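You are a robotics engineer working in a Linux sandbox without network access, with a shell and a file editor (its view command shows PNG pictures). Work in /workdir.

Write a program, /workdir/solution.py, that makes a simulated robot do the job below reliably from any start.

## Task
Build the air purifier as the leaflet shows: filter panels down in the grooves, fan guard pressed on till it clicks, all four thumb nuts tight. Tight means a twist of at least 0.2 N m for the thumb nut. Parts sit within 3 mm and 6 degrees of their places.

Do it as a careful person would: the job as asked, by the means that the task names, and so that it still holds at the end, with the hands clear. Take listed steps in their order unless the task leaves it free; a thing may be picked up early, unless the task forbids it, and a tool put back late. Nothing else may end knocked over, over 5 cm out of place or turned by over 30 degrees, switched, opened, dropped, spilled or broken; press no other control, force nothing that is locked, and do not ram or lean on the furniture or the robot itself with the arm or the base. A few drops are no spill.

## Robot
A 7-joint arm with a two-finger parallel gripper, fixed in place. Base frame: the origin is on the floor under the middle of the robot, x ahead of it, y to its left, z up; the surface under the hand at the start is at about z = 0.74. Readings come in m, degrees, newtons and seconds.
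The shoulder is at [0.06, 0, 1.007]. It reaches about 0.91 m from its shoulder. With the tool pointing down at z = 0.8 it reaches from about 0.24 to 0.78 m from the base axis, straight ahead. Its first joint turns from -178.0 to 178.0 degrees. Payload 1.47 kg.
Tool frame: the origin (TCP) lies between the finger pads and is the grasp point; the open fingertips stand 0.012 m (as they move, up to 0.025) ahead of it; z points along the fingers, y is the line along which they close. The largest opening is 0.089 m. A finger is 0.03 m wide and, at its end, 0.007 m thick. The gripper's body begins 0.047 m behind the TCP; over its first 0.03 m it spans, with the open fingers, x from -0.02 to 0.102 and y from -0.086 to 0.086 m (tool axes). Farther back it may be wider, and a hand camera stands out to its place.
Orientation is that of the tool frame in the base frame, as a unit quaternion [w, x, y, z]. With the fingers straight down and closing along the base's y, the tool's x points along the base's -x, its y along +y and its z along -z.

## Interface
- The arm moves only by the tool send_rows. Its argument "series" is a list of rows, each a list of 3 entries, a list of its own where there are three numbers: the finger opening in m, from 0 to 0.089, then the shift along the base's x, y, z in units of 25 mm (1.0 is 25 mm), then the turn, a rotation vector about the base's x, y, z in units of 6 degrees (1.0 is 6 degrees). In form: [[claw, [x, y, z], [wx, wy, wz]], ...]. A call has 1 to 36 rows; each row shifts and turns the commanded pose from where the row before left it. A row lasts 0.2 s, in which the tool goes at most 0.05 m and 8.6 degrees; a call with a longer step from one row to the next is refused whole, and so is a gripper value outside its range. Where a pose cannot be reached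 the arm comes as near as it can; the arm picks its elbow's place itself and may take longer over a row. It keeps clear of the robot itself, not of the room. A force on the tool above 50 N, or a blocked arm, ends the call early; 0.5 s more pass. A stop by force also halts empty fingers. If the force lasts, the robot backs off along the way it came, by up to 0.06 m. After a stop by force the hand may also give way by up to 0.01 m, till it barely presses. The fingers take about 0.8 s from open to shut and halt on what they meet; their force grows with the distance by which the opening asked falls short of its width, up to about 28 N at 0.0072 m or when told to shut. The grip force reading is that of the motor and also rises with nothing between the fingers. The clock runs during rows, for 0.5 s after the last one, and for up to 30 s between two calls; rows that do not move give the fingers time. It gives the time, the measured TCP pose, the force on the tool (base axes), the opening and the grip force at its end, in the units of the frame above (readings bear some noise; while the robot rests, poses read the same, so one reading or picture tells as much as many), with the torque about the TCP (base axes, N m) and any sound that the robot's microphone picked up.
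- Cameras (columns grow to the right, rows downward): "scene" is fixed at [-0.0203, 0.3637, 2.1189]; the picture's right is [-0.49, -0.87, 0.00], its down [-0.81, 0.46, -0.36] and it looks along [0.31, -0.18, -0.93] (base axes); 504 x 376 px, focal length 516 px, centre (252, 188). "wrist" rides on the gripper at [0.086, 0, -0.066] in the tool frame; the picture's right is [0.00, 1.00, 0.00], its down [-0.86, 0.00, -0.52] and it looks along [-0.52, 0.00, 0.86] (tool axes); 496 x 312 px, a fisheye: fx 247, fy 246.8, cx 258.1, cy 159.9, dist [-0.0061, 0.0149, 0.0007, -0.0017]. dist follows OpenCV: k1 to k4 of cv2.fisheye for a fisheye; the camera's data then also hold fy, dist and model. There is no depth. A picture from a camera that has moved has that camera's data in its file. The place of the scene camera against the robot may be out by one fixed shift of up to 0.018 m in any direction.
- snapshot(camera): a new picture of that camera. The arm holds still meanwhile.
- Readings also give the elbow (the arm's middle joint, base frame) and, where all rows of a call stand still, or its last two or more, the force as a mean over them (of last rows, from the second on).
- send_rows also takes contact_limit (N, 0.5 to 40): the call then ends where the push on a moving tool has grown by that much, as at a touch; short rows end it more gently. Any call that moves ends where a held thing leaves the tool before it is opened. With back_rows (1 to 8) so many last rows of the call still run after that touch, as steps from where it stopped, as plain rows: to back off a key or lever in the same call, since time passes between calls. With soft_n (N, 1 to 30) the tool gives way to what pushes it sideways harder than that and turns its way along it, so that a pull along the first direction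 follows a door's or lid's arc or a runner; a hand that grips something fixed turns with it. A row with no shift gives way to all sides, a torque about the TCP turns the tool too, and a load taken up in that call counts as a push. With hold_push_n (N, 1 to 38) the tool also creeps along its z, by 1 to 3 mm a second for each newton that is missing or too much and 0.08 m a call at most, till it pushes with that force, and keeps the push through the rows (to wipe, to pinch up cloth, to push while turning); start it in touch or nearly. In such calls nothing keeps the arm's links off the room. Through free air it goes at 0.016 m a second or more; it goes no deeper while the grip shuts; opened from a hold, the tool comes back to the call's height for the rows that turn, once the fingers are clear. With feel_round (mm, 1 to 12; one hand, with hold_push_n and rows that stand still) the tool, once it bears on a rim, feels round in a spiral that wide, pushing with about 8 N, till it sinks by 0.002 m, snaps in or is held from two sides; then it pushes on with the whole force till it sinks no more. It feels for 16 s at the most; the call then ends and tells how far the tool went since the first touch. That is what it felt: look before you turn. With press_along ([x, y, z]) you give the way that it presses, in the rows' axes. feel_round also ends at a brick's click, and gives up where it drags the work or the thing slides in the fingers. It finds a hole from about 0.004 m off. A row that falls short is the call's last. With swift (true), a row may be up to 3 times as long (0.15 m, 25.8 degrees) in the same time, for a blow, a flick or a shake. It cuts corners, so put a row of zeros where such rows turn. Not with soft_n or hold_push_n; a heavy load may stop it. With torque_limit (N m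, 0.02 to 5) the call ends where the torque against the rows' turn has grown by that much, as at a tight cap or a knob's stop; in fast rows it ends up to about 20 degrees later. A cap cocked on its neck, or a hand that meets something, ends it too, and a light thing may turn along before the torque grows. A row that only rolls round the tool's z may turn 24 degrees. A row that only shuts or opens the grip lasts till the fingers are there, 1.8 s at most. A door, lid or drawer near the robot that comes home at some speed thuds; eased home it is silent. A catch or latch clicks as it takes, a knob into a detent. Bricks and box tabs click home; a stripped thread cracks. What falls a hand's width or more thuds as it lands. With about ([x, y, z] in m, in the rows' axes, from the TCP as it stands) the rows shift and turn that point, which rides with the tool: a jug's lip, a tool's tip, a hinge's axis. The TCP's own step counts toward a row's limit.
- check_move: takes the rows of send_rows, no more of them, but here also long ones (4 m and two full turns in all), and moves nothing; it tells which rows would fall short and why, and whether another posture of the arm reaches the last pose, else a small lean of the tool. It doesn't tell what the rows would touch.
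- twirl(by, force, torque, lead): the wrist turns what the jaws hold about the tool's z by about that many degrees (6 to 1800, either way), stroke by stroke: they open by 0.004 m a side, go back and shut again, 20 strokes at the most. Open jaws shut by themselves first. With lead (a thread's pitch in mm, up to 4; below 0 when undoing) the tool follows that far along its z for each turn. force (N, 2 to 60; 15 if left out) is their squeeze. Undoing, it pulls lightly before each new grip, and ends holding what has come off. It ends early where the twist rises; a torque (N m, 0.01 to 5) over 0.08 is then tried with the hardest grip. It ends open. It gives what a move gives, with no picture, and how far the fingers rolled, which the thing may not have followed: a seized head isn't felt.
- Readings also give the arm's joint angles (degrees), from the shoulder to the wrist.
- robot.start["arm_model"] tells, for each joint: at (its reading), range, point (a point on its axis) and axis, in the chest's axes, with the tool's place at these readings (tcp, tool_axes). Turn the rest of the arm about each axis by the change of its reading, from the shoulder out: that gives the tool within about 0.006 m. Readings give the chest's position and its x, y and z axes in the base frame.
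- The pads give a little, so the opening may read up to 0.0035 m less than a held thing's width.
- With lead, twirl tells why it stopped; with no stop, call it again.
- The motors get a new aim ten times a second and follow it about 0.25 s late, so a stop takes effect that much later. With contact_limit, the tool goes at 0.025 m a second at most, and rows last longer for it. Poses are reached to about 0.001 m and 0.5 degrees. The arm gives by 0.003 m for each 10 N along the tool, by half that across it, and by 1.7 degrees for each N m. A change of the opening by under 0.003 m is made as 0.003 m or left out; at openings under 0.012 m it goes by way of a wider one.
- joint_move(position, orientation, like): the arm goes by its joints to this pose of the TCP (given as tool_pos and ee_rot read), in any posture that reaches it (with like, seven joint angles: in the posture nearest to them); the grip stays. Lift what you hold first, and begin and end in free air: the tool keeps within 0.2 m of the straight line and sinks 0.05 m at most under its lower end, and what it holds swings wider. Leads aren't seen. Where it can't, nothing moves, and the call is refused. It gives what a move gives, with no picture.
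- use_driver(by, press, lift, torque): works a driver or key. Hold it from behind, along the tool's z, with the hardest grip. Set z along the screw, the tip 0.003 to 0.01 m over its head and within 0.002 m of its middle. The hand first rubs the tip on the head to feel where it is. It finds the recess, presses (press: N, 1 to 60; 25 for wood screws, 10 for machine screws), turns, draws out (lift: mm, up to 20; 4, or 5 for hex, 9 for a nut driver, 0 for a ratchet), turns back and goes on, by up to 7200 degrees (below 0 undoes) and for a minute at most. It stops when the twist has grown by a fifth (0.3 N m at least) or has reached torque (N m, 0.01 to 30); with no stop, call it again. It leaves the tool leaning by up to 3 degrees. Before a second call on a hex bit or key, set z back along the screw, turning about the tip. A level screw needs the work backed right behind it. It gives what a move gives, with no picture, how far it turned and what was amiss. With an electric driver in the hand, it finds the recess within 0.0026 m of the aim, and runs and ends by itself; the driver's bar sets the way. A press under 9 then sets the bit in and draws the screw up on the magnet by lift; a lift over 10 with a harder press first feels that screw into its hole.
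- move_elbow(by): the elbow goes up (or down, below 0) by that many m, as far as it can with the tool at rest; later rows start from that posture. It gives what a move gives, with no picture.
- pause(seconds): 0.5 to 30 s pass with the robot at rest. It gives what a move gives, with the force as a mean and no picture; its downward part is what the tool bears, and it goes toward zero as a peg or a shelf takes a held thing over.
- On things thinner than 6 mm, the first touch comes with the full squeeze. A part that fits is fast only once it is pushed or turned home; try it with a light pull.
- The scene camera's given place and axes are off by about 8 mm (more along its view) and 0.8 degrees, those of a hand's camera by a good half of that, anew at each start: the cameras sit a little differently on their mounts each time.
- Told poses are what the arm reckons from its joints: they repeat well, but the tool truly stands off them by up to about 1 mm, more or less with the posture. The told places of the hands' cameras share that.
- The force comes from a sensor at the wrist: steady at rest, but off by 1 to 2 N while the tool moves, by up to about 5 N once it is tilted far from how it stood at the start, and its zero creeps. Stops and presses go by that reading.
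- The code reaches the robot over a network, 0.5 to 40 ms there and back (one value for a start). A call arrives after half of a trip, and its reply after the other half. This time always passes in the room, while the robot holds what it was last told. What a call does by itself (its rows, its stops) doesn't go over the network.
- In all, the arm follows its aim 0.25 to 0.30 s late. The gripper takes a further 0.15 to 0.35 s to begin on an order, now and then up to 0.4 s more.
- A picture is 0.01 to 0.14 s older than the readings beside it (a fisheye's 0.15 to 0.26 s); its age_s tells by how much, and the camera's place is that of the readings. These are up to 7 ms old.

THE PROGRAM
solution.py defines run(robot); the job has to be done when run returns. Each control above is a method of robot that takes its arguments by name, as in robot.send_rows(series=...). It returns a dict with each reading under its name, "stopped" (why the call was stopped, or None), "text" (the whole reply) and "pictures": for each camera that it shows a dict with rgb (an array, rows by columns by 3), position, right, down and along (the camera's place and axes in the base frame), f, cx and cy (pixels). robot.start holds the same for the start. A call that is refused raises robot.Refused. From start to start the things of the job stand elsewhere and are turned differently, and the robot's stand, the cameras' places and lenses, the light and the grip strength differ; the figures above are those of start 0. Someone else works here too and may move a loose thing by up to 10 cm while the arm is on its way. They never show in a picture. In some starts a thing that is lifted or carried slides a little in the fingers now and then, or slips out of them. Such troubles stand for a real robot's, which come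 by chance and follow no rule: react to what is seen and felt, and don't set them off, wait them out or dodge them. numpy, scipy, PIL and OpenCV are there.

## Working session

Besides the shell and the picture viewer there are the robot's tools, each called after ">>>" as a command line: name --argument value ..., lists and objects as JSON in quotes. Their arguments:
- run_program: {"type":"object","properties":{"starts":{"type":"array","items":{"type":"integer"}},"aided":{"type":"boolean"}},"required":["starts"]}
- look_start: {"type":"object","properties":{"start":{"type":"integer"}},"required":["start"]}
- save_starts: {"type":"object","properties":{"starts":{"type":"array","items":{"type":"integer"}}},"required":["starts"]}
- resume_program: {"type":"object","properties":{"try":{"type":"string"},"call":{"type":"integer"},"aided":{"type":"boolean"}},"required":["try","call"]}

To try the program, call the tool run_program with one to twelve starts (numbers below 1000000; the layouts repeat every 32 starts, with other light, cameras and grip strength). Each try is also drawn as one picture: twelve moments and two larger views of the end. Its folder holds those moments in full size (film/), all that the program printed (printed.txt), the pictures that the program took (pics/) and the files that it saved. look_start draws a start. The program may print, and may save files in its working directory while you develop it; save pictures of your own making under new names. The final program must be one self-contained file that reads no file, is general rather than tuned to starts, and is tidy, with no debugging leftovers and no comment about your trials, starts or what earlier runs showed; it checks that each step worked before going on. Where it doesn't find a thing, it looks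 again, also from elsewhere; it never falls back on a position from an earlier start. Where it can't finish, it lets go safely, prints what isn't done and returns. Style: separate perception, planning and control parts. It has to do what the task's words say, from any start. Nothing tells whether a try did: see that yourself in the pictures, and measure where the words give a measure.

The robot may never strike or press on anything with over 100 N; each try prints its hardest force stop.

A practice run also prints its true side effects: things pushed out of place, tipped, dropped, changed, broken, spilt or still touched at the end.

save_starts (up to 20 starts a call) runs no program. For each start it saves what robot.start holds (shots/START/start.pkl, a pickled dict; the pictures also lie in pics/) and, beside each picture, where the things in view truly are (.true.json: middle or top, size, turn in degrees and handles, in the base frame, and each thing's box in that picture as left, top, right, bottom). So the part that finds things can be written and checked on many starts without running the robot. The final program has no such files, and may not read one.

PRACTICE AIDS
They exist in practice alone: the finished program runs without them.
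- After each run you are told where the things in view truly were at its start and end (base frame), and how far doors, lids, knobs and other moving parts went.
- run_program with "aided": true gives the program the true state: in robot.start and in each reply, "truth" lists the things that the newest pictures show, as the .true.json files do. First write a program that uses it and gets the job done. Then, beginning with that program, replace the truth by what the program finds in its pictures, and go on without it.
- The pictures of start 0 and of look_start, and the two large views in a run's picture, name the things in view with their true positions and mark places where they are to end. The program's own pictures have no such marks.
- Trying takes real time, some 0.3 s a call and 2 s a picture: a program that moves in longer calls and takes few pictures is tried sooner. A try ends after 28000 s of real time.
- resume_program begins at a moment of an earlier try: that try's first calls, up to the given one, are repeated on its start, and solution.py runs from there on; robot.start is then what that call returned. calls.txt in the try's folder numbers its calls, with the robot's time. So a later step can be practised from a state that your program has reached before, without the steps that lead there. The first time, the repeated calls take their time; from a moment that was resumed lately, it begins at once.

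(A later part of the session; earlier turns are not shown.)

>>> run_program --starts '[64,65,66,67,68,69,70,71,72,74,76,77]' --aided true

```text
start 64: the program ran to its end; ended at 1328 s after 373 calls; force stops 0; side effects: none; picture: runs/024_start64/film.png
truly, at the start (base frame, m): purifier base middle [0.487, 0.154, 0.807], turned -38.0 degrees; corner post middle [0.445, 0.524, 0.785], turned -14.0 degrees; corner post middle [0.287, 0.484, 0.785], turned 28.0 degrees; corner post middle [0.331, 0.291, 0.785], turned -116.0 degrees; corner post middle [0.323, 0.384, 0.785], turned 175.0 degrees; filter panel middle [0.385, 0.398, 0.794], turned -85.0 degrees; filter panel middle [0.444, 0.403, 0.794], turned -85.0 degrees; filter panel middle [0.504, 0.409, 0.794], turned -85.0 degrees; filter panel middle [0.564, 0.415, 0.794], turned -85.0 degrees; fan deck middle [0.527, -0.08, 0.755], turned -88.0 degrees; fan unit middle [0.334, -0.064, 0.756], turned -102.0 degrees; fan guard middle [0.379, -0.255, 0.766], turned 118.0 degrees; thumb nut middle [0.54, -0.213, 0.748], turned -178.0 degrees; thumb nut middle [0.468, -0.408, 0.748], turned -112.0 degrees; thumb nut middle [0.49, -0.232, 0.748], turned -61.0 degrees; thumb nut middle [0.671, -0.304, 0.748], turned 95.0 degrees
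truly, at the end (base frame, m): purifier base middle [0.486, 0.154, 0.807], turned -38.0 degrees; corner post middle [0.474, 0.247, 0.81], turned -38.0 degrees; corner post middle [0.394, 0.142, 0.81], turned -126.0 degrees; corner post middle [0.579, 0.166, 0.81], turned 143.0 degrees; filter panel middle [0.434, 0.194, 0.809], turned -128.0 degrees; filter panel middle [0.526, 0.206, 0.809], turned 142.0 degrees; fan deck middle [0.486, 0.154, 0.87], turned -38.0 degrees; fan unit middle [0.486, 0.154, 0.881], turned -79.0 degrees; fan guard middle [0.486, 0.154, 0.891], turned 170.0 degrees; thumb nut middle [0.579, 0.166, 0.871], turned -172.0 degrees; thumb nut middle [0.499, 0.061, 0.871], turned -80.0 degrees; thumb nut middle [0.474, 0.246, 0.871], turned -25.0 degrees; thumb nut middle [0.394, 0.142, 0.871], turned 124.0 degrees; filter holder middle [0.474, 0.406, 0.754], turned -85.0 degrees; leaflet middle [0.74, 0.241, 0.873], turned -92.0 degrees
The air purifier is built.

start 65: the program ran to its end; ended at 1377 s after 429 calls; force stops 0; side effects: none; picture: runs/024_start65/film.png
truly, at the start (base frame, m): purifier base middle [0.508, 0.08, 0.807], turned 98.0 degrees; corner post middle [0.319, 0.155, 0.785], turned 122.0 degrees; corner post middle [0.738, 0.352, 0.785], turned 138.0 degrees; corner post middle [0.383, 0.541, 0.785], turned 52.0 degrees; corner post middle [0.451, 0.482, 0.785], turned -85.0 degrees; filter panel middle [0.401, 0.376, 0.794], turned -122.0 degrees; filter panel middle [0.452, 0.344, 0.794], turned -122.0 degrees; filter panel middle [0.503, 0.312, 0.794], turned -122.0 degrees; filter panel middle [0.554, 0.281, 0.794], turned -122.0 degrees; fan deck middle [0.544, -0.135, 0.755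], turned -87.0 degrees; fan unit middle [0.377, -0.079, 0.756], turned -90.0 degrees; fan guard middle [0.34, -0.22, 0.766], turned -117.0 degrees; thumb nut middle [0.6, -0.317, 0.748], turned 97.0 degrees; thumb nut middle [0.525, -0.27, 0.748], turned -73.0 degrees; thumb nut middle [0.543, -0.332, 0.748], turned -148.0 degrees; thumb nut middle [0.399, -0.365, 0.748], turned 176.0 degrees
truly, at the end (base frame, m): purifier base middle [0.507, 0.08, 0.807], turned 98.0 degrees; corner post middle [0.433, 0.136, 0.81], turned 98.0 degrees; corner post middle [0.451, 0.005, 0.81], turned -176.0 degrees; filter panel middle [0.443, 0.071, 0.809], turned -81.0 degrees; fan deck middle [0.506, 0.08, 0.87], turned -82.0 degrees; fan unit middle [0.507, 0.081, 0.881], turned -52.0 degrees; fan guard middle [0.506, 0.08, 0.891], turned -78.0 degrees; thumb nut middle [0.563, 0.155, 0.871], turned 112.0 degrees; thumb nut middle [0.582, 0.024, 0.871], turned -61.0 degrees; thumb nut middle [0.451, 0.006, 0.871], turned -125.0 degrees; thumb nut middle [0.432, 0.136, 0.871], turned -131.0 degrees; leaflet middle [0.777, 0.069, 0.873], turned -83.0 degrees; filter holder middle [0.477, 0.328, 0.754], turned -122.0 degrees
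The air purifier is built.

start 66: the program ran to its end; ended at 1405 s after 449 calls; force stops 0; side effects: none; picture: runs/024_start66/film.png
truly, at the start (base frame, m): purifier base middle [0.392, 0.393, 0.807], turned 25.0 degrees; corner post middle [0.037, 0.685, 0.785], turned 39.0 degrees; corner post middle [0.298, 0.726, 0.785], turned -70.0 degrees; corner post middle [0.163, 0.675, 0.785], turned -87.0 degrees; corner post middle [0.088, 0.627, 0.785], turned -41.0 degrees; filter panel middle [0.177, 0.488, 0.794], turned -54.0 degrees; filter panel middle [0.226, 0.523, 0.794], turned -54.0 degrees; filter panel middle [0.274, 0.558, 0.794], turned -54.0 degrees; filter panel middle [0.323, 0.594, 0.794], turned -54.0 degrees; fan deck middle [0.638, 0.291, 0.755], turned -45.0 degrees; fan unit middle [0.472, 0.21, 0.756], turned 118.0 degrees; fan guard middle [0.57, 0.111, 0.766], turned -59.0 degrees; thumb nut middle [0.803, 0.241, 0.748], turned -80.0 degrees; thumb nut middle [0.593, -0.001, 0.748], turned 125.0 degrees; thumb nut middle [0.49, 0.524, 0.748], turned -126.0 degrees; thumb nut middle [0.64, 0.04, 0.748], turned 12.0 degrees
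truly, at the end (base frame, m): purifier base middle [0.392, 0.392, 0.807], turned 25.0 degrees; corner post middle [0.36, 0.305, 0.81], turned -69.0 degrees; corner post middle [0.305, 0.424, 0.81], turned -155.0 degrees; corner post middle [0.48, 0.36, 0.81], turned -155.0 degrees; corner post middle [0.424, 0.48, 0.81], turned -62.0 degrees; filter panel middle [0.333, 0.365, 0.809], turned -65.0 degrees; filter panel middle [0.453, 0.421, 0.809], turned -65.0 degrees; fan deck middle [0.392, 0.391, 0.87], turned -65.0 degrees; fan unit middle [0.392, 0.391, 0.881], turned 143.0 degrees; fan guard middle [0.392, 0.391, 0.891], turned -34.0 degrees; thumb nut middle [0.36, 0.305, 0.871], turned -78.0 degrees; thumb nut middle [0.424, 0.48, 0.871], turned 158.0 degrees; thumb nut middle [0.48, 0.36, 0.871], turned 85.0 degrees; thumb nut middle [0.304, 0.424, 0.871], turned 50.0 degrees; leaflet middle [0.57, 0.683, 0.873], turned -48.0 degrees; filter holder middle [0.25, 0.541, 0.754], turned -54.0 degrees
The air purifier is built.

start 67: the program ran to its end; ended at 1347 s after 377 calls; force stops 0; side effects: none; picture: runs/024_start67/film.png
truly, at the start (base frame, m): purifier base middle [0.369, 0.086, 0.807], turned 89.0 degrees; corner post middle [0.328, 0.348, 0.785], turned -61.0 degrees; corner post middle [0.716, 0.355, 0.785], turned 74.0 degrees; corner post middle [0.537, 0.398, 0.785], turned 73.0 degrees; corner post middle [0.62, 0.41, 0.785], turned 96.0 degrees; filter panel middle [0.42, 0.283, 0.794], turned -96.0 degrees; filter panel middle [0.479, 0.276, 0.794], turned -96.0 degrees; filter panel middle [0.539, 0.27, 0.794], turned -96.0 degrees; filter panel middle [0.599, 0.263, 0.794], turned -96.0 degrees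; fan deck middle [0.526, -0.132, 0.755], turned -58.0 degrees; fan unit middle [0.549, 0.114, 0.756], turned -57.0 degrees; fan guard middle [0.323, -0.216, 0.766], turned 10.0 degrees; thumb nut middle [0.463, -0.467, 0.748], turned -143.0 degrees; thumb nut middle [0.333, -0.396, 0.748], turned 93.0 degrees; thumb nut middle [0.528, -0.478, 0.748], turned -7.0 degrees; thumb nut middle [0.509, -0.376, 0.748], turned -108.0 degrees
truly, at the end (base frame, m): purifier base middle [0.368, 0.086, 0.807], turned 89.0 degrees; corner post middle [0.433, 0.019, 0.81], turned -89.0 degrees; corner post middle [0.435, 0.152, 0.81], turned 88.0 degrees; filter panel middle [0.433, 0.086, 0.809], turned -91.0 degrees; fan deck middle [0.368, 0.086, 0.87], turned -1.0 degrees; fan unit middle [0.368, 0.087, 0.881], turned -58.0 degrees; fan guard middle [0.368, 0.086, 0.891], turned 69.0 degrees; thumb nut middle [0.301, 0.021, 0.871], turned -101.0 degrees; thumb nut middle [0.303, 0.153, 0.871], turned 161.0 degrees; thumb nut middle [0.435, 0.151, 0.871], turned 36.0 degrees; thumb nut middle [0.433, 0.019, 0.871], turned -94.0 degrees; leaflet middle [0.765, 0.01, 0.873], turned -88.0 degrees; filter holder middle [0.509, 0.273, 0.754], turned -96.0 degrees
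The air purifier is built.

start 68: the program ran to its end; ended at 1289 s after 379 calls; force stops 0; side effects: none; picture: runs/024_start68/film.png
truly, at the start (base frame, m): purifier base middle [0.456, 0.021, 0.807], turned -91.0 degrees; corner post middle [0.443, 0.368, 0.785], turned -116.0 degrees; corner post middle [0.257, 0.349, 0.785], turned -179.0 degrees; corner post middle [0.563, 0.435, 0.785], turned 39.0 degrees; corner post middle [0.244, 0.244, 0.785], turned -69.0 degrees; filter panel middle [0.343, 0.219, 0.794], turned -98.0 degrees; filter panel middle [0.402, 0.211, 0.794], turned -98.0 degrees; filter panel middle [0.462, 0.202, 0.794], turned -98.0 degrees; filter panel middle [0.521, 0.194, 0.794], turned -98.0 degrees; fan deck middle [0.488, -0.211, 0.755], turned -95.0 degrees; fan unit middle [0.277, -0.068, 0.756], turned -9.0 degrees; fan guard middle [0.33, -0.396, 0.766], turned -178.0 degrees; thumb nut middle [0.682, -0.34, 0.748], turned -72.0 degrees; thumb nut middle [0.298, -0.278, 0.748], turned -125.0 degrees; thumb nut middle [0.634, -0.374, 0.748], turned -6.0 degrees; thumb nut middle [0.497, -0.34, 0.748], turned 94.0 degrees
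truly, at the end (base frame, m): purifier base middle [0.456, 0.02, 0.807], turned -91.0 degrees; corner post middle [0.389, -0.045, 0.81], turned 179.0 degrees; corner post middle [0.521, -0.048, 0.81], turned -2.0 degrees; corner post middle [0.392, 0.087, 0.81], turned -90.0 degrees; filter panel middle [0.455, -0.046, 0.809], turned 179.0 degrees; filter panel middle [0.457, 0.086, 0.809], turned 179.0 degrees; filter panel middle [0.391, 0.021, 0.809], turned -91.0 degrees; fan deck middle [0.456, 0.02, 0.87], turned -91.0 degrees; fan unit middle [0.455, 0.021, 0.881], turned -13.0 degrees; fan guard middle [0.456, 0.02, 0.891], turned -119.0 degrees; thumb nut middle [0.389, -0.044, 0.871], turned -61.0 degrees; thumb nut middle [0.391, 0.088, 0.871], turned -81.0 degrees; thumb nut middle [0.521, -0.047, 0.871], turned -26.0 degrees; thumb nut middle [0.523, 0.085, 0.871], turned 133.0 degrees; filter holder middle [0.432, 0.207, 0.754], turned -98.0 degrees; leaflet middle [0.724, -0.073, 0.873], turned -82.0 degrees
The air purifier is built.

start 69: the program ran to its end; ended at 1379 s after 435 calls; force stops 0; side effects: none; picture: runs/024_start69/film.png
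truly, at the start (base frame, m): purifier base middle [0.464, 0.219, 0.807], turned -156.0 degrees; corner post middle [0.488, 0.597, 0.785], turned -60.0 degrees; corner post middle [0.698, 0.49, 0.785], turned 42.0 degrees; corner post middle [0.32, 0.545, 0.785], turned -15.0 degrees; corner post middle [0.258, 0.397, 0.785], turned -152.0 degrees; filter panel middle [0.334, 0.415, 0.794], turned -90.0 degrees; filter panel middle [0.394, 0.415, 0.794], turned -90.0 degrees; filter panel middle [0.454, 0.415, 0.794], turned -90.0 degrees; filter panel middle [0.514, 0.415, 0.794], turned -90.0 degrees; fan deck middle [0.467, -0.015, 0.755], turned 7.0 degrees; fan unit middle [0.268, 0.115, 0.756], turned -121.0 degrees; fan guard middle [0.319, -0.301, 0.766], turned -20.0 degrees; thumb nut middle [0.592, -0.238, 0.748], turned -148.0 degrees; thumb nut middle [0.434, -0.185, 0.748], turned -99.0 degrees; thumb nut middle [0.511, -0.271, 0.748], turned 55.0 degrees; thumb nut middle [0.671, -0.117, 0.748], turned -112.0 degrees
truly, at the end (base frame, m): purifier base middle [0.463, 0.219, 0.807], turned -156.0 degrees; corner post middle [0.497, 0.306, 0.81], turned -65.0 degrees; corner post middle [0.377, 0.252, 0.81], turned 24.0 degrees; fan deck middle [0.463, 0.219, 0.87], turned 23.0 degrees; fan unit middle [0.463, 0.219, 0.881], turned 172.0 degrees; fan guard middle [0.463, 0.219, 0.891], turned 63.0 degrees; thumb nut middle [0.497, 0.306, 0.871], turned -114.0 degrees; thumb nut middle [0.429, 0.132, 0.871], turned -64.0 degrees; thumb nut middle [0.55, 0.185, 0.871], turned 88.0 degrees; thumb nut middle [0.376, 0.252, 0.871], turned -53.0 degrees; filter holder middle [0.424, 0.415, 0.754], turned -90.0 degrees; leaflet middle [0.733, 0.147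, 0.873], turned -91.0 degrees
The air purifier is built.

start 70: the program ran to its end; ended at 1435 s after 451 calls; force stops 0; side effects: none; picture: runs/024_start70/film.png
truly, at the start (base frame, m): purifier base middle [0.275, 0.343, 0.807], turned -127.0 degrees; corner post middle [-0.054, 0.626, 0.785], turned -172.0 degrees; corner post middle [0.174, 0.679, 0.785], turned 134.0 degrees; corner post middle [0.024, 0.543, 0.785], turned -135.0 degrees; corner post middle [0.087, 0.694, 0.785], turned 48.0 degrees; filter panel middle [0.127, 0.451, 0.794], turned -40.0 degrees; filter panel middle [0.166, 0.497, 0.794], turned -40.0 degrees; filter panel middle [0.205, 0.543, 0.794], turned -40.0 degrees; filter panel middle [0.244, 0.588, 0.794], turned -40.0 degrees; fan deck middle [0.553, 0.302, 0.755], turned -43.0 degrees; fan unit middle [0.44, 0.193, 0.756], turned -133.0 degrees; fan guard middle [0.575, 0.08, 0.766], turned -41.0 degrees; thumb nut middle [0.667, 0.164, 0.748], turned 143.0 degrees; thumb nut middle [0.408, 0.087, 0.748], turned 178.0 degrees; thumb nut middle [0.803, 0.339, 0.748], turned 135.0 degrees; thumb nut middle [0.786, 0.062, 0.748], turned -61.0 degrees
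truly, at the end (base frame, m): purifier base middle [0.274, 0.344, 0.807], turned -126.0 degrees; fan deck middle [0.273, 0.344, 0.87], turned -36.0 degrees; fan unit middle [0.273, 0.344, 0.881], turned -110.0 degrees; fan guard middle [0.273, 0.344, 0.891], turned 13.0 degrees; thumb nut middle [0.182, 0.33, 0.871], turned -174.0 degrees; thumb nut middle [0.26, 0.436, 0.871], turned -159.0 degrees; thumb nut middle [0.288, 0.252, 0.871], turned 138.0 degrees; thumb nut middle [0.367, 0.358, 0.871], turned -29.0 degrees; filter holder middle [0.186, 0.52, 0.754], turned -40.0 degrees
The air purifier is built.

start 71: the program ran to its end; ended at 1376 s after 412 calls; force stops 0; side effects: none; picture: runs/024_start71/film.png
truly, at the start (base frame, m): purifier base middle [0.561, 0.149, 0.807], turned 11.0 degrees; corner post middle [0.379, 0.226, 0.785], turned 137.0 degrees; corner post middle [0.342, 0.337, 0.785], turned 174.0 degrees; corner post middle [0.394, 0.509, 0.785], turned -102.0 degrees; corner post middle [0.498, 0.578, 0.785], turned -52.0 degrees; filter panel middle [0.434, 0.408, 0.794], turned -104.0 degrees; filter panel middle [0.492, 0.393, 0.794], turned -104.0 degrees; filter panel middle [0.55, 0.378, 0.794], turned -104.0 degrees; filter panel middle [0.609, 0.364, 0.794], turned -104.0 degrees; fan deck middle [0.563, -0.08, 0.755], turned -91.0 degrees; fan unit middle [0.378, 0.066, 0.756], turned -163.0 degrees; fan guard middle [0.531, -0.26, 0.766], turned -30.0 degrees; thumb nut middle [0.39, -0.055, 0.748], turned -78.0 degrees; thumb nut middle [0.689, -0.177, 0.748], turned 78.0 degrees; thumb nut middle [0.413, -0.314, 0.748], turned 15.0 degrees; thumb nut middle [0.779, -0.155, 0.748], turned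 176.0 degrees
truly, at the end (base frame, m): purifier base middle [0.56, 0.15, 0.807], turned 11.0 degrees; corner post middle [0.483, 0.202, 0.81], turned 100.0 degrees; fan deck middle [0.559, 0.149, 0.87], turned -79.0 degrees; fan unit middle [0.56, 0.149, 0.881], turned -152.0 degrees; fan guard middle [0.559, 0.149, 0.891], turned 11.0 degrees; thumb nut middle [0.637, 0.097, 0.871], turned -87.0 degrees; thumb nut middle [0.483, 0.202, 0.871], turned 103.0 degrees; thumb nut middle [0.613, 0.226, 0.871], turned 66.0 degrees; thumb nut middle [0.507, 0.073, 0.871], turned 166.0 degrees; leaflet middle [0.824, 0.148, 0.873], turned -82.0 degrees; filter holder middle [0.521, 0.386, 0.754], turned -104.0 degrees
The air purifier is built.

start 72: the program ran to its end; ended at 1430 s after 463 calls; force stops 0; side effects: none; picture: runs/024_start72/film.png
truly, at the start (base frame, m): purifier base middle [0.28, 0.518, 0.807], turned 113.0 degrees; corner post middle [-0.041, 0.641, 0.785], turned -179.0 degrees; corner post middle [0.017, 0.713, 0.785], turned -85.0 degrees; corner post middle [-0.004, 0.508, 0.785], turned -173.0 degrees; corner post middle [0.127, 0.823, 0.785], turned -178.0 degrees; filter panel middle [0.049, 0.565, 0.794], turned -45.0 degrees; filter panel middle [0.091, 0.607, 0.794], turned -45.0 degrees; filter panel middle [0.133, 0.65, 0.794], turned -45.0 degrees; filter panel middle [0.176, 0.692, 0.794], turned -45.0 degrees; fan deck middle [0.555, 0.281, 0.755], turned -139.0 degrees; fan unit middle [0.213, 0.33, 0.756], turned 64.0 degrees; fan guard middle [0.337, 0.163, 0.766], turned 6.0 degrees; thumb nut middle [0.624, 0.159, 0.748], turned 78.0 degrees; thumb nut middle [0.686, 0.116, 0.748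], turned -108.0 degrees; thumb nut middle [0.628, 0.479, 0.748], turned 54.0 degrees; thumb nut middle [0.524, 0.047, 0.748], turned -59.0 degrees
truly, at the end (base frame, m): purifier base middle [0.28, 0.518, 0.807], turned 113.0 degrees; corner post middle [0.193, 0.553, 0.81], turned -157.0 degrees; corner post middle [0.316, 0.605, 0.81], turned 113.0 degrees; filter panel middle [0.219, 0.492, 0.809], turned -67.0 degrees; filter panel middle [0.254, 0.579, 0.809], turned -157.0 degrees; fan deck middle [0.28, 0.518, 0.87], turned -157.0 degrees; fan unit middle [0.281, 0.519, 0.881], turned 87.0 degrees; fan guard middle [0.28, 0.518, 0.891], turned 75.0 degrees; thumb nut middle [0.315, 0.604, 0.871], turned 116.0 degrees; thumb nut middle [0.244, 0.432, 0.871], turned -58.0 degrees; thumb nut middle [0.194, 0.554, 0.871], turned 56.0 degrees; thumb nut middle [0.366, 0.482, 0.871], turned -26.0 degrees; filter holder middle [0.112, 0.629, 0.754], turned -45.0 degrees; leaflet middle [0.466, 0.698, 0.873], turned -42.0 degrees
The air purifier is built.

start 74: the program ran to its end; ended at 1799 s after 690 calls; force stops 0; side effects: none; picture: runs/024_start74/film.png
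truly, at the start (base frame, m): purifier base middle [0.409, 0.222, 0.807], turned -116.0 degrees; corner post middle [0.39, 0.578, 0.785], turned -31.0 degrees; corner post middle [0.656, 0.386, 0.785], turned 95.0 degrees; corner post middle [0.616, 0.533, 0.785], turned -42.0 degrees; corner post middle [0.641, 0.625, 0.785], turned 68.0 degrees; filter panel middle [0.384, 0.415, 0.794], turned -90.0 degrees; filter panel middle [0.444, 0.415, 0.794], turned -90.0 degrees; filter panel middle [0.504, 0.415, 0.794], turned -90.0 degrees; filter panel middle [0.564, 0.415, 0.794], turned -90.0 degrees; fan deck middle [0.527, -0.031, 0.755], turned -84.0 degrees; fan unit middle [0.357, 0.006, 0.756], turned 49.0 degrees; fan guard middle [0.342, -0.229, 0.766], turned 0.0 degrees; thumb nut middle [0.614, -0.16, 0.748], turned 8.0 degrees; thumb nut middle [0.322, -0.115, 0.748], turned 100.0 degrees; thumb nut middle [0.622, 0.129, 0.748], turned 5.0 degrees; thumb nut middle [0.622, -0.303, 0.748], turned -21.0 degrees
truly, at the end (base frame, m): purifier base middle [0.408, 0.222, 0.807], turned -115.0 degrees; corner post middle [0.377, 0.31, 0.81], turned -25.0 degrees; corner post middle [0.496, 0.254, 0.81], turned 155.0 degrees; filter panel middle [0.469, 0.193, 0.809], turned -115.0 degrees; filter panel middle [0.437, 0.281, 0.809], turned 155.0 degrees; fan deck middle [0.409, 0.222, 0.87], turned -25.0 degrees; fan unit middle [0.409, 0.222, 0.881], turned 53.0 degrees; fan guard middle [0.409, 0.222, 0.891], turned 65.0 degrees; thumb nut middle [0.44, 0.135, 0.871], turned 21.0 degrees; thumb nut middle [0.496, 0.254, 0.871], turned 150.0 degrees; thumb nut middle [0.376, 0.31, 0.871], turned -37.0 degrees; thumb nut middle [0.32, 0.191, 0.871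], turned 29.0 degrees; filter holder middle [0.474, 0.415, 0.754], turned -90.0 degrees
The air purifier is built.

start 76: the program ran to its end; ended at 1563 s after 497 calls; force stops 0; side effects: none; picture: runs/024_start76/film.png
truly, at the start (base frame, m): purifier base middle [0.411, 0.137, 0.807], turned -100.0 degrees; corner post middle [0.453, 0.476, 0.785], turned 44.0 degrees; corner post middle [0.53, 0.434, 0.785], turned 22.0 degrees; corner post middle [0.587, 0.511, 0.785], turned 118.0 degrees; corner post middle [0.679, 0.329, 0.785], turned 78.0 degrees; filter panel middle [0.418, 0.321, 0.794], turned -90.0 degrees; filter panel middle [0.478, 0.32, 0.794], turned -90.0 degrees; filter panel middle [0.538, 0.32, 0.794], turned -90.0 degrees; filter panel middle [0.598, 0.32, 0.794], turned -90.0 degrees; fan deck middle [0.552, -0.136, 0.755], turned -91.0 degrees; fan unit middle [0.346, -0.091, 0.756], turned 49.0 degrees; fan guard middle [0.376, -0.232, 0.766], turned -87.0 degrees; thumb nut middle [0.514, -0.329, 0.748], turned -61.0 degrees; thumb nut middle [0.408, -0.33, 0.748], turned 73.0 degrees; thumb nut middle [0.626, -0.01, 0.748], turned 169.0 degrees; thumb nut middle [0.559, -0.407, 0.748], turned 163.0 degrees
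truly, at the end (base frame, m): purifier base middle [0.411, 0.137, 0.807], turned -101.0 degrees; corner post middle [0.334, 0.084, 0.81], turned -13.0 degrees; corner post middle [0.358, 0.214, 0.81], turned 170.0 degrees; filter panel middle [0.346, 0.149, 0.809], turned -100.0 degrees; fan deck middle [0.41, 0.137, 0.87], turned -101.0 degrees; fan unit middle [0.41, 0.137, 0.881], turned 99.0 degrees; fan guard middle [0.41, 0.137, 0.891], turned -38.0 degrees; thumb nut middle [0.333, 0.084, 0.871], turned -70.0 degrees; thumb nut middle [0.358, 0.214, 0.871], turned 130.0 degrees; thumb nut middle [0.488, 0.19, 0.871], turned 142.0 degrees; thumb nut middle [0.463, 0.06, 0.871], turned -176.0 degrees; filter holder middle [0.508, 0.32, 0.754], turned -90.0 degrees
The air purifier is built.

start 77: the program ran to its end; ended at 1348 s after 400 calls; force stops 0; side effects: none; picture: runs/024_start77/film.png
truly, at the start (base frame, m): purifier base middle [0.479, 0.199, 0.807], turned 54.0 degrees; corner post middle [0.349, 0.446, 0.785], turned -109.0 degrees; corner post middle [0.409, 0.578, 0.785], turned 157.0 degrees; corner post middle [0.429, 0.652, 0.785], turned 56.0 degrees; corner post middle [0.648, 0.233, 0.785], turned -157.0 degrees; filter panel middle [0.434, 0.439, 0.794], turned -102.0 degrees; filter panel middle [0.493, 0.427, 0.794], turned -102.0 degrees; filter panel middle [0.552, 0.415, 0.794], turned -102.0 degrees; filter panel middle [0.611, 0.403, 0.794], turned -102.0 degrees; fan deck middle [0.625, -0.041, 0.755], turned -81.0 degrees; fan unit middle [0.398, -0.013, 0.756], turned -159.0 degrees; fan guard middle [0.41, -0.155, 0.766], turned -157.0 degrees; thumb nut middle [0.65, -0.235, 0.748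], turned -97.0 degrees; thumb nut middle [0.363, -0.266, 0.748], turned -120.0 degrees; thumb nut middle [0.591, -0.268, 0.748], turned 91.0 degrees; thumb nut middle [0.578, -0.185, 0.748], turned -153.0 degrees
truly, at the end (base frame, m): purifier base middle [0.478, 0.199, 0.807], turned 54.0 degrees; corner post middle [0.493, 0.107, 0.81], turned 54.0 degrees; fan deck middle [0.478, 0.199, 0.87], turned -36.0 degrees; fan unit middle [0.478, 0.199, 0.881], turned -131.0 degrees; fan guard middle [0.478, 0.199, 0.891], turned -103.0 degrees; thumb nut middle [0.57, 0.214, 0.871], turned -65.0 degrees; thumb nut middle [0.463, 0.291, 0.871], turned -51.0 degrees; thumb nut middle [0.386, 0.184, 0.871], turned 126.0 degrees; thumb nut middle [0.493, 0.107, 0.871], turned -143.0 degrees; filter holder middle [0.523, 0.421, 0.754], turned -102.0 degrees
The air purifier is built.
```

```bash
cd /workdir && cp -r src /tmp/src_v3 && python verdict.py 024
```

```text
start64 15 max 1.7mm 2°  tight 4 snap 1 slides 2 elb 1 unw 0 put 0  
start65 15 max 1.4mm 4°  tight 4 snap 1 slides 17 elb 1 unw 0 put 1  
start66 15 max 1.6mm 4°  tight 4 snap 1 slides 23 elb 4 unw 1 put 1  
start67 15 max 1.5mm 2°  tight 4 snap 1 slides 1 elb 4 unw 0 put 0  
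start68 15 max 1.4mm 1°  tight 4 snap 1 slides 4 elb 1 unw 2 put 1  
start69 15 max 1.2mm 1°  tight 4 snap 1 slides 19 elb 2 unw 1 put 0  
start70 15 max 1.3mm 2°  tight 4 snap 1 slides 8 elb 2 unw 2 put 2  
start71 15 max 1.6mm 2°  tight 4 snap 1 slides 7 elb 1 unw 1 put 1  
start72 15 max 1.7mm 4°  tight 4 snap 1 slides 13 elb 6 unw 3 put 2 ['did not get round guard'] 
start74 15 max 1.4mm 0°  tight 4 snap 1 slides 83 elb 6 unw 0 put 2 ['post slipped ', 'post did not go in'] 
start76 15 max 1.4mm 3°  tight 4 snap 1 slides 16 elb 3 unw 1 put 2 ['nut slipped '] 
start77 15 max 0.9mm 1°  tight 4 snap 1 slides 9 elb 2 unw 1 put 0  
```

```bash
cd /workdir && ls && wc -l src/* && cat build.py && ls runs 2>/dev/null | tail -5; ls -d */ | head -50
```

```text
build.py
dev.py
dims.py
dims2.py
exp
g.sh
kin.py
leaf.py
lint.py
measure.py
mkresume.py
mounts.pkl
o.png
pics
runs
shots
solution.py
src
start0
sub.py
t1.py
t2.py
t3.py
t4.py
t5.py
t6.py
t7.py
t7b.py
t8.py
t9.py
tfind.py
tfind2.py
tmp
tmp.png
tplan.py
verdict.py
    92 src/10_geometry.py
   314 src/20_shapes.py
   147 src/30_vision.py
    82 src/35_fit.py
   199 src/40_find.py
   152 src/42_fallen.py
   182 src/45_scene.py
   100 src/50_reach.py
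   302 src/55_grasp.py
   126 src/70_arm.py
   470 src/80_builder.py
    11 src/99_run.py
  2177 total
import sys,glob,re
src=''.join(open(f).read() for f in sorted(glob.glob('/workdir/src/*.py')))
if len(sys.argv)==1: src=''.join(l for l in src.splitlines(True) if not l.rstrip().endswith('#dbg'))
for f in sys.argv[1:]: src+='\n\n'+open(f).read()
open('/workdir/solution.py','w').write(src.rstrip()+'\n')
024_start71
024_start72
024_start74
024_start76
024_start77
exp/
pics/
runs/
shots/
src/
start0/
tmp/
```

```bash
cd /workdir && cat src/80_builder.py
```

```text
# ======================================================================================
# Control: looking round, picking, carrying and building in
# ======================================================================================

NAMES = {"post": "corner posts", "panel": "filter panels", "deck": "fan deck", "fan": "fan unit",
         "guard": "fan guard", "nut": "thumb nuts"}          # in the leaflet's order
LOOKOUTS = ((0.48, 1.08), (0.56, 1.03), (0.38, 1.12))        # radius and height of the hand, for one survey after another
WHOLE_TABLE = (-0.35, -0.85), (1.05, 1.0)
LIGHT_PUSH, HARDEST_PRESS = 3.0, 44.0
PUSH_IN = {"post": 5.0, "panel": 5.0}                        # these rub on their way down
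SLACK, MOST_SLACK = {"nut": 0.0012}, 0.0033                  # how high a part that is down may seem, at once and after a search
STIFFNESS = np.array([4000.0, 4000.0, 2400.0])               # of the arm, in N/m
NUT_PITCH, NUT_TORQUE = 1.0, 0.28
SPARE_STEPS = 12
CLEAR_HEIGHT = 1.03


class Mishap(Exception):
    """A step did not work; the place, if there is one, has to be looked over again."""

    def __init__(self, message, place=None):
        super().__init__(message)
        self.place = place


class Load:
    """A part in the hand: the grasp that was planned, and the tool's true pose in the part's frame."""

    def __init__(self, part, grasp, hold):
        self.part, self.grasp, self.hold = part, grasp, hold

    def at(self, tool):
        return self.part.at(tool @ inverse(self.hold))


class Builder:
    def __init__(self, robot):
        self.arm, self.scene, self.load = Arm(robot), Scene(), None
        self.finished, self.failed, self.surveys = [], [], 0

    # ---------------------------------------------------------------- moving and looking

    def relief(self, but=()):
        return Relief([part for part in self.scene.parts if part not in but] + self.scene.racks)

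    def look(self):
        view = self.arm.look()
        if self.load:
            view.carried.append(self.load.at(view.tool))
        return view

    def check_load(self):
        if self.load and self.arm.width < 0.5 * self.load.grasp.width:
            lost, self.load = self.load.at(self.arm.tool), None
            raise Mishap(f"the {lost.kind} has slipped out of the fingers", lost.middle)

    def go(self, target):
        """Takes the hand, with its load, to a pose over the table."""
        arm, target, points = self.arm, drawn_in(target), hand_points(round(self.arm.width, 3))
        if self.load:
            low, high = self.load.part.shape.extent
            points = np.vstack([points, apply(inverse(self.load.hold), box_points(low / MM, high / MM, 12))])
        for _ in range(2):
            stopped = arm.travel(plan_route(arm.aim, target, arm.wrist, points, self.relief(), bool(self.load)))
            trace(" go", state(arm, stopped))  #dbg
            self.check_load()
            if stopped:
                raise Mishap(f"the arm was stopped on its way: {stopped}", arm.tool[:3, 3])
            if not arm.short_of(target):
                break

    def look_from(self, angle, radius, height, wrist):
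        self.straighten()
        tool = tool_down(at_bearing(angle, radius, height), angle + 180 + wrist)
        self.go(at_height(tool, least_height(tool, hand_points(OPEN), self.relief(), height)))
        if not self.load:
            self.arm.grip(OPEN)
        return self.look()

    def look_over(self, place, height):
        """Pictures of a place from right above it, with the hand turned four ways."""
        way = np.sign(self.arm.wrist) or 1.0
        return [self.look_from(bearing(place), radius_of(place), height, way * wrist) for wrist in (130, 45, -45, -130)]

    def look_closely(self, part):
        return self.look_over(part.middle, part.corners[:, 2].max() + 0.06 + part.shape.radius)

    def straighten(self):
        if self.arm.wound and not self.load:
            angle = bearing(self.arm.aim[:3, 3])
            self.go(tool_down(at_bearing(angle, *UPRIGHT_ARM), angle + 180))
            self.arm.unwind()
            trace(" unwound", state(self.arm))  #dbg

    def sweep(self, radius, height):
        """Pictures of the whole table, taken on the way to one end of it and then to the other."""
        angle, way, views = bearing(self.arm.aim[:3, 3]), -np.sign(self.arm.wrist) or 1.0, []
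        for way in (way, -way):
            for _ in range(10):
                views.append(self.look_from(angle, radius, height, -90 * way))
                self.scene.palette.learn(views[-1])
                ahead = [at_bearing(angle + way * more, out, TABLE) for more in (22, 26, 30) for out in np.arange(0.35, 0.8, 0.04)]
                if not self.scene.palette.table_shows(views[-1], np.array(ahead)) or abs(angle + 18 * way) > 115:
                    break
                angle += 18 * way
        return views

    def look_round(self, place):
        """Pictures of a place from four sides."""
        angle, radius, way = bearing(place), radius_of(place), np.sign(self.arm.wrist) or 1.0
        return [self.look_from(angle + side * np.degrees(back / max(radius, 0.4)), np.clip(radius + out, 0.3, 0.6), 1.03, 90 * side)
                for side, back, out in ((way, 0.12, -0.06), (way, -0.02, 0.06), (-way, -0.02, 0.06), (-way, 0.12, -0.06))]

    def calibrate(self, base):
        """Finds how the camera truly sits by looking at the base from four sides; no views if it is not the base."""
        views, mount = self.look_over(base.position, 0.985), self.arm.mount
        fit = Fit([base], views, (), (20, 14, 8, 5, 3, 2), mount=mount)
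        trace("calibration", fit.agreement, six(mount.error), versus(base))  #dbg
        if fit.agreement > 0.7:
            return views
        mount.error = np.eye(4)
        return []

    def survey(self):
        """Looks over the whole table, each time from elsewhere, for the parts that are not known."""
        scene, views = self.scene, self.sweep(*LOOKOUTS[self.surveys % len(LOOKOUTS)])
        self.surveys += 1
        if scene.missing("base"):
            for base in find(Atlas(views, scene.palette, *WHOLE_TABLE), "base", 3, least=0.1):
                close = self.calibrate(base) if scene.missing("base") and 0.25 < radius_of(base.position) < 0.66 else []
                if close:
                    scene.parts.append(base)
                    scene.note(base)
                    views += close
        if scene.missing("base"):
            raise Mishap("the base was not found")
        scene.take_in(views, *WHOLE_TABLE)
        trace("found", [(part.kind, versus(part)[9:24]) for part in scene.parts])  #dbg

    def review(self, place):
        """Looks again at what stands round a place."""
        views = self.look_round(place)
        if gap(place, self.scene.base.position) < 0.25:
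            self.scene.find_assembly(views)
        self.scene.take_in(views, place - 0.36, place + 0.36)

    def locate_assembly(self, view):
        """Corrects the pose of what is built so far, with more pictures if the one does not fix it."""
        views, over = [view], self.arm.aim
        aside = 0.07 * over[:3, 1] * np.sign((self.scene.base.position - over[:3, 3]) @ over[:3, 1] + 1e-6)
        for side in (1, -1, 0):
            if self.scene.correct_assembly(views, 0.0003):
                return
            if side:
                self.go(shifted(over, side * aside + 0.04 * EZ))
                views.append(self.look())
        if not self.scene.find_assembly(views + self.look_round(self.scene.base.position)):
            raise Mishap("the base is not where it was", self.scene.base.position)

    def locate_load(self):
        """Takes a picture and corrects how the part sits in the hand; returns the picture."""
        self.check_load()
        view = self.look()
        self.load.hold = inverse(self.scene.fit_held(view)) @ view.tool
        return view

    # ---------------------------------------------------------------- picking and putting down

    def plan(self, part, but=()):
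        """The cost of taking a part, and the grasp for it, if some other parts were not there."""
        cost, grasp, part.pose = plan_grasp(part, self.scene.free_seats(part.kind), self.relief([part, *but]), self.failed)
        return cost, grasp

    def choose(self, kind):
        """The loose part to take next, and the grasp for it: one of the kind, or one that is in the way of that."""
        scene = self.scene
        part = min(scene.loose(kind), key=lambda each: min(self.plan(each)[0], 99) - 100 * scene.on_base(each))
        if part.doubtful and not scene.reconsider(part, self.look_closely(part)):
            raise Mishap(f"there is no {kind} where there seemed to be one", part.middle)
        cost, grasp = self.plan(part)
        trace(kind, cost, part.position * 1000, "tilt", tilt_of(part.pose), "lean", grasp and np.degrees(lean_of(part.pose @ grasp.hold)))  #dbg
        if grasp:
            return part, grasp
        near = sorted((each for each in scene.loose() if each is not part), key=lambda each: gap(each.middle, part.middle))
        for count, other in enumerate(near[:4] if part.doubtful else ()):
            if self.plan(part, near[:count + 1])[1] and self.plan(other)[1]:
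                trace("in the way", other.kind, other.position * 1000)  #dbg
                return other, self.plan(other)[1]
        part.doubtful = True
        raise Mishap(f"no {kind} can be reached", part.position)

    def pick(self, part, grasp):
        arm, scene = self.arm, self.scene

        def over(clearance):
            return backed_off(part.pose @ grasp.hold, part, clearance)

        def give_up(reason):
            part.doubtful = True
            self.failed.append(part.pose @ grasp.hold)
            arm.grip(grasp.opening)
            arm.move(over(0.02), step=0.01)
            raise Mishap(f"the fingers did not {reason} the {part.kind}", part.position)

        self.straighten()
        arm.grip(grasp.opening)
        self.go(over(0.014))
        if not scene.confirm(part, [self.look()], (10, 6, 3, 2)):
            give_up("find")
        arm.move(over(0.006), rest=0)
        stopped = arm.follow(line(arm.aim, part.pose @ grasp.hold, 0.004), rest=1, contact_limit=4)
        trace(" down", state(arm, stopped))  #dbg
        if stopped or arm.short_of(part.pose @ grasp.hold) or scene.confirm(part, [self.look()]) is False:
            give_up("get round")
        arm.grip(0.0)
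        trace(" shut", state(arm))  #dbg
        if not -0.004 < arm.width - grasp.width < 0.005 + 0.025 * grasp.misfit:
            give_up("close on")
        scene.parts.remove(part)
        self.load = Load(part, grasp, grasp.squeezed(inverse(part.pose) @ arm.tool))
        trace("  hold", diff(self.load.hold, grasp.hold), versus(self.load.at(arm.tool)))  #dbg

    def let_go(self, place):
        """Opens the fingers, draws them off and takes the part as standing at the place."""
        arm, part, grasp = self.arm, self.load.part, self.load.grasp
        self.load, part.pose = None, place
        self.scene.parts.append(part)
        arm.grip(grasp.opening)
        arm.move(backed_off(arm.aim, part, 0.02), step=0.01)
        return part

    def put_down(self):
        """Stands the load on a free spot of the table, well within reach."""
        arm, load = self.arm, self.load
        seats = self.scene.free_seats(load.part.kind)
        place = free_spot(load.at(arm.tool), load.hold, load.grasp, self.scene.spots(), seats, self.relief())
        if place is None:
            raise Mishap(f"there is no free spot for the {load.part.kind}")
        self.go(shifted(place @ load.hold, 0.025 * EZ))
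        self.locate_load()
        arm.move(shifted(place @ load.hold, 0.022 * EZ))
        stopped = arm.lower(0.032)
        trace(" put down", state(arm, stopped))  #dbg
        self.check_load()
        self.let_go(shifted(place, (TABLE - load.part.at(place).lowest) * EZ))

    # ---------------------------------------------------------------- building in

    def insert(self):
        """Carries the load to the best free seat and lowers it in."""
        arm, scene, load, kind = self.arm, self.scene, self.load, self.load.part.kind
        cost, seat, yaw = best_placing(kind, load.hold, load.grasp, scene.free_seats(kind), self.relief())
        if cost == np.inf:
            return self.put_down()

        def place():
            return scene.free_seats(kind)[seat] @ upright(0, 0, RESTS_AT[kind], yaw)

        def over(clearance):
            return shifted(place() @ load.hold, (ENTRY[kind] - RESTS_AT[kind] + clearance) * EZ)

        self.go(over(0.022))
        self.locate_assembly(self.locate_load())
        if gap(arm.aim[:3, 3], over(0)[:3, 3]) > 0.02:
            self.go(over(0.022))
        arm.move(over(0.010))
        self.locate_load()
        arm.move(over(0.004), rest=3)
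        if not self.work_in(place()):
            arm.move(shifted(arm.aim, (over(0.02)[2, 3] - arm.aim[2, 3]) * EZ), step=0.004)
            raise Mishap(f"the {kind} did not go in", scene.base.position)
        part = self.let_go(place())
        part.seat, part.doubtful = seat, False
        self.inspect(part)

    def work_in(self, place):
        """Lowers the load onto its place. Where it catches, slides it about under a light push till it sinks."""
        arm, load = self.arm, self.load
        unloaded, lowest, centre, stroke = arm.force, np.inf, np.zeros(3), 0
        while stroke < len(STROKES) and gap(load.at(arm.tool).position, place[:3, 3]) < 0.012:
            if arm.force[2] - unloaded[2] < LIGHT_PUSH / 2:
                stopped = arm.lower(load.at(arm.aim).position[2] - place[2, 3] + 0.004, PUSH_IN.get(load.part.kind, LIGHT_PUSH))
                trace(" lowered", state(arm, stopped))  #dbg
            self.check_load()
            if arm.tool[2, 3] < lowest - 0.002:
                wedged = self.give_way(unloaded, 1.5)
                aimed = inverse(place) @ load.at(arm.aim).pose
                lowest, centre, stroke = arm.tool[2, 3], np.array([*aimed[:2, 3], yaw_of(aimed)]), 0
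                if self.is_down(place, SLACK.get(load.part.kind, MOST_SLACK)):
                    return True
                if wedged:
                    continue
            elif stroke % 8 == 7 and self.is_down(place, MOST_SLACK):
                return True
            x, y, yaw = centre + STROKES[stroke]
            target = place @ upright(x, y, 0, yaw) @ load.hold
            self.slide(target, unloaded)
            centre[:2] += 0.5 * ((arm.aim[:3, 3] - target[:3, 3]) @ place[:3, :2])
            stroke += 1
        return False

    def is_down(self, place, slack):
        """Whether the load is as low as its place, allowing that it may have slid in the fingers."""
        def height():
            return self.load.at(self.arm.tool).corners[::2, 2].max() - place[2, 3]

        if height() < 0.016:
            self.locate_load()
        trace(" height", height() * 1000)  #dbg
        return height() < slack and (self.load.part.kind != "nut" or self.held_sideways())

    def slide(self, target, unloaded):
        """Slides the load to a pose over the target under a light push, and gives way to what blocks it."""
        arm, load = self.arm, self.load
        deeper = (LIGHT_PUSH - arm.force[2] + unloaded[2]) / STIFFNESS[2]
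        if abs(deeper) > 0.0004:
            arm.follow([shifted(arm.aim, -np.clip(deeper, -0.002, 0.0015) * EZ)])
        target = shifted(target, (load.at(arm.aim).position[2] - load.at(target).position[2]) * EZ)
        stopped = arm.follow(line(arm.aim, target, 0.0006, 0.3), rest=2, contact_limit=3.5)
        trace("  slide", arm.force - unloaded, state(arm, stopped))  #dbg
        self.give_way(unloaded, 2.5)

    def give_way(self, unloaded, least):
        """Yields to a sideways push on the tool if it is that hard, and tells so."""
        sideways = (self.arm.force - unloaded) * (1, 1, 0)
        if np.linalg.norm(sideways) > least:
            self.arm.follow([shifted(self.arm.aim, sideways / STIFFNESS)], rest=2)
            trace("   gave way", self.arm.force - unloaded)  #dbg
        return np.linalg.norm(sideways) > least

    def held_sideways(self):
        """Whether something holds the load from two sides, as a rod does a nut."""
        arm, middle, pushes = self.arm, self.arm.aim, []
        for side in (1, -1):
            arm.follow(line(arm.aim, shifted(middle, side * 0.0021 * middle[:3, 1]), 0.0007), rest=3)
            pushes.append(arm.force @ middle[:3, 1])
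        arm.follow(line(arm.aim, middle, 0.0007), rest=2)
        trace("  sideways", np.array(pushes), state(arm))  #dbg
        return pushes[1] - pushes[0] > 3.0

    def inspect(self, part):
        """Checks that a part sits in its place, from more sides if one picture does not show so."""
        def shown_by(views):
            self.scene.correct_assembly(views, 0.0005)
            return self.scene.sits(part, views)

        if (part.doubtful or not shown_by([self.look()])) and not shown_by(self.look_closely(part)):
            self.scene.parts.remove(part)
            raise Mishap(f"the {part.kind} does not sit in its place", part.position)
        part.doubtful = False

    def come_over(self, part, height):
        """Takes the upright hand to a height over a built-in part, turned as suits the arm, and finds the part anew."""
        arm, grasp = self.arm, GRASPS[part.kind][0]
        if gap(arm.aim[:3, 3], part.position) > 0.005 or arm.wound:
            self.straighten()
            yaw = best_placing(part.kind, grasp.hold, grasp, {0: part.pose}, self.relief(but=[part]))[2]
            self.go(backed_off(part.pose @ upright(0, 0, 0, yaw) @ grasp.hold, part, 0.02))
            arm.grip(grasp.opening)
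            self.scene.correct_assembly([self.look()], 0.0005)
        return tool_down(part.position + height * EZ, tool_yaw(arm.aim))

    def press(self, guard):
        """Presses on the guard's knob, harder and harder, till it clicks."""
        arm = self.arm
        knob = self.come_over(guard, guard.shape.extent[1][2] + fingertip_reach(0.0))
        arm.grip(0.0)
        arm.move(shifted(knob, 0.008 * EZ), rest=3)
        unloaded = arm.force
        arm.sounds.clear()
        arm.lower(0.012, 4)
        for _ in range(30):
            push = arm.force - unloaded
            trace(" press", state(arm))  #dbg
            if any(arm.sounds) or push[2] > HARDEST_PRESS or (arm.reading["stopped"] and push[2] > 20):
                break
            arm.follow([shifted(arm.aim, 0.7 * push * (1, 1, 0) / STIFFNESS - EZ * (0.003 if push[2] < 30 else 0.0015))], rest=2)
        arm.move(shifted(knob, 0.03 * EZ), step=0.008)
        if not any(arm.sounds):
            raise Mishap("the guard did not click")

    def tighten(self, nut):
        """Screws down a nut that sits on its rod, till the twist has risen to the torque."""
        arm, stopped = self.arm, None
        arm.grip(GRASPS["nut"][0].opening)
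        round_it = self.come_over(nut, fingertip_reach(0.026) + 0.0035)
        arm.move(shifted(round_it, 0.018 * EZ))
        if arm.follow(line(arm.aim, round_it, 0.004), rest=1, contact_limit=4):
            arm.move(shifted(round_it, 0.03 * EZ), step=0.01)
            raise Mishap("the fingers did not get round the nut", nut.position)
        for _ in range(5):
            if not stopped:
                stopped = arm.twirl(by=1440, lead=NUT_PITCH, torque=NUT_TORQUE)
                trace(" twirl", arm.reading["fingers rolled"], arm.reading["strokes"], state(arm), stopped)  #dbg
        arm.grip(GRASPS["nut"][0].opening)
        arm.move(shifted(arm.aim, 0.035 * EZ), step=0.01)
        if "rose to the torque" not in (stopped or ""):
            self.scene.parts.remove(nut)
            raise Mishap(f"the nut did not get tight: {stopped}", nut.position)

    def fasten(self, part):
        """Presses or screws home a part that needs it, and checks that it has gone down."""
        if part.doubtful:
            self.inspect(part)
        if part.kind in ("guard", "nut"):
            (self.press if part.kind == "guard" else self.tighten)(part)
            part.pose = shifted(part.pose, -RESTS_AT[part.kind] * EZ)
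            self.inspect(part)
        self.finished.append(part)

    # ---------------------------------------------------------------- the whole job

    def done(self, kind):
        return sum(part in self.finished for part in self.scene.all(kind)) == len(SEATS[kind])

    def next_step(self, kind):
        scene = self.scene
        checkpoint(self, kind)  #dbg
        unfastened = [part for part in scene.all(kind) if part.seat is not None and part not in self.finished]
        if unfastened:
            self.fasten(unfastened[0])
        elif not scene.loose(kind):
            self.survey()
            if not scene.loose(kind) and scene.free_seats(kind):
                raise Mishap(f"no {kind} was found")
        else:
            part, grasp = self.choose(kind)
            self.pick(part, grasp)
            (self.insert if grasp.firm and part.kind == kind else self.put_down)()

    def recover(self, mishap):
        """Frees the hand and looks at what has become of things."""
        trace("MISHAP", mishap)  #dbg
        try:
            if self.load:
                self.load.part.doubtful = True
                self.put_down()
            if mishap.place is not None and not self.scene.missing("base"):
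                self.review(mishap.place)
        except Mishap as further:
            if self.load:
                raise
            self.recover(further)

    def build(self):
        for kind in NAMES:
            steps, last = 0, "it took too many steps"
            while not self.done(kind):
                steps += 1
                if steps > 3 * len(SEATS[kind]) + SPARE_STEPS:
                    raise Mishap(last)
                try:
                    self.next_step(kind)
                except Mishap as mishap:
                    last = str(mishap)
                    self.recover(mishap)

    def withdraw(self):
        """Sets down what the hand still holds, if need be right below it, and takes the hand clear."""
        arm = self.arm
        if self.load:
            try:
                self.put_down()
            except Mishap:
                if self.load:
                    arm.lower(self.load.at(arm.aim).lowest - TABLE + 0.015)
                    self.let_go(self.load.at(arm.tool).pose)
        arm.move(at_height(arm.aim, max(arm.aim[2, 3], CLEAR_HEIGHT)))
```

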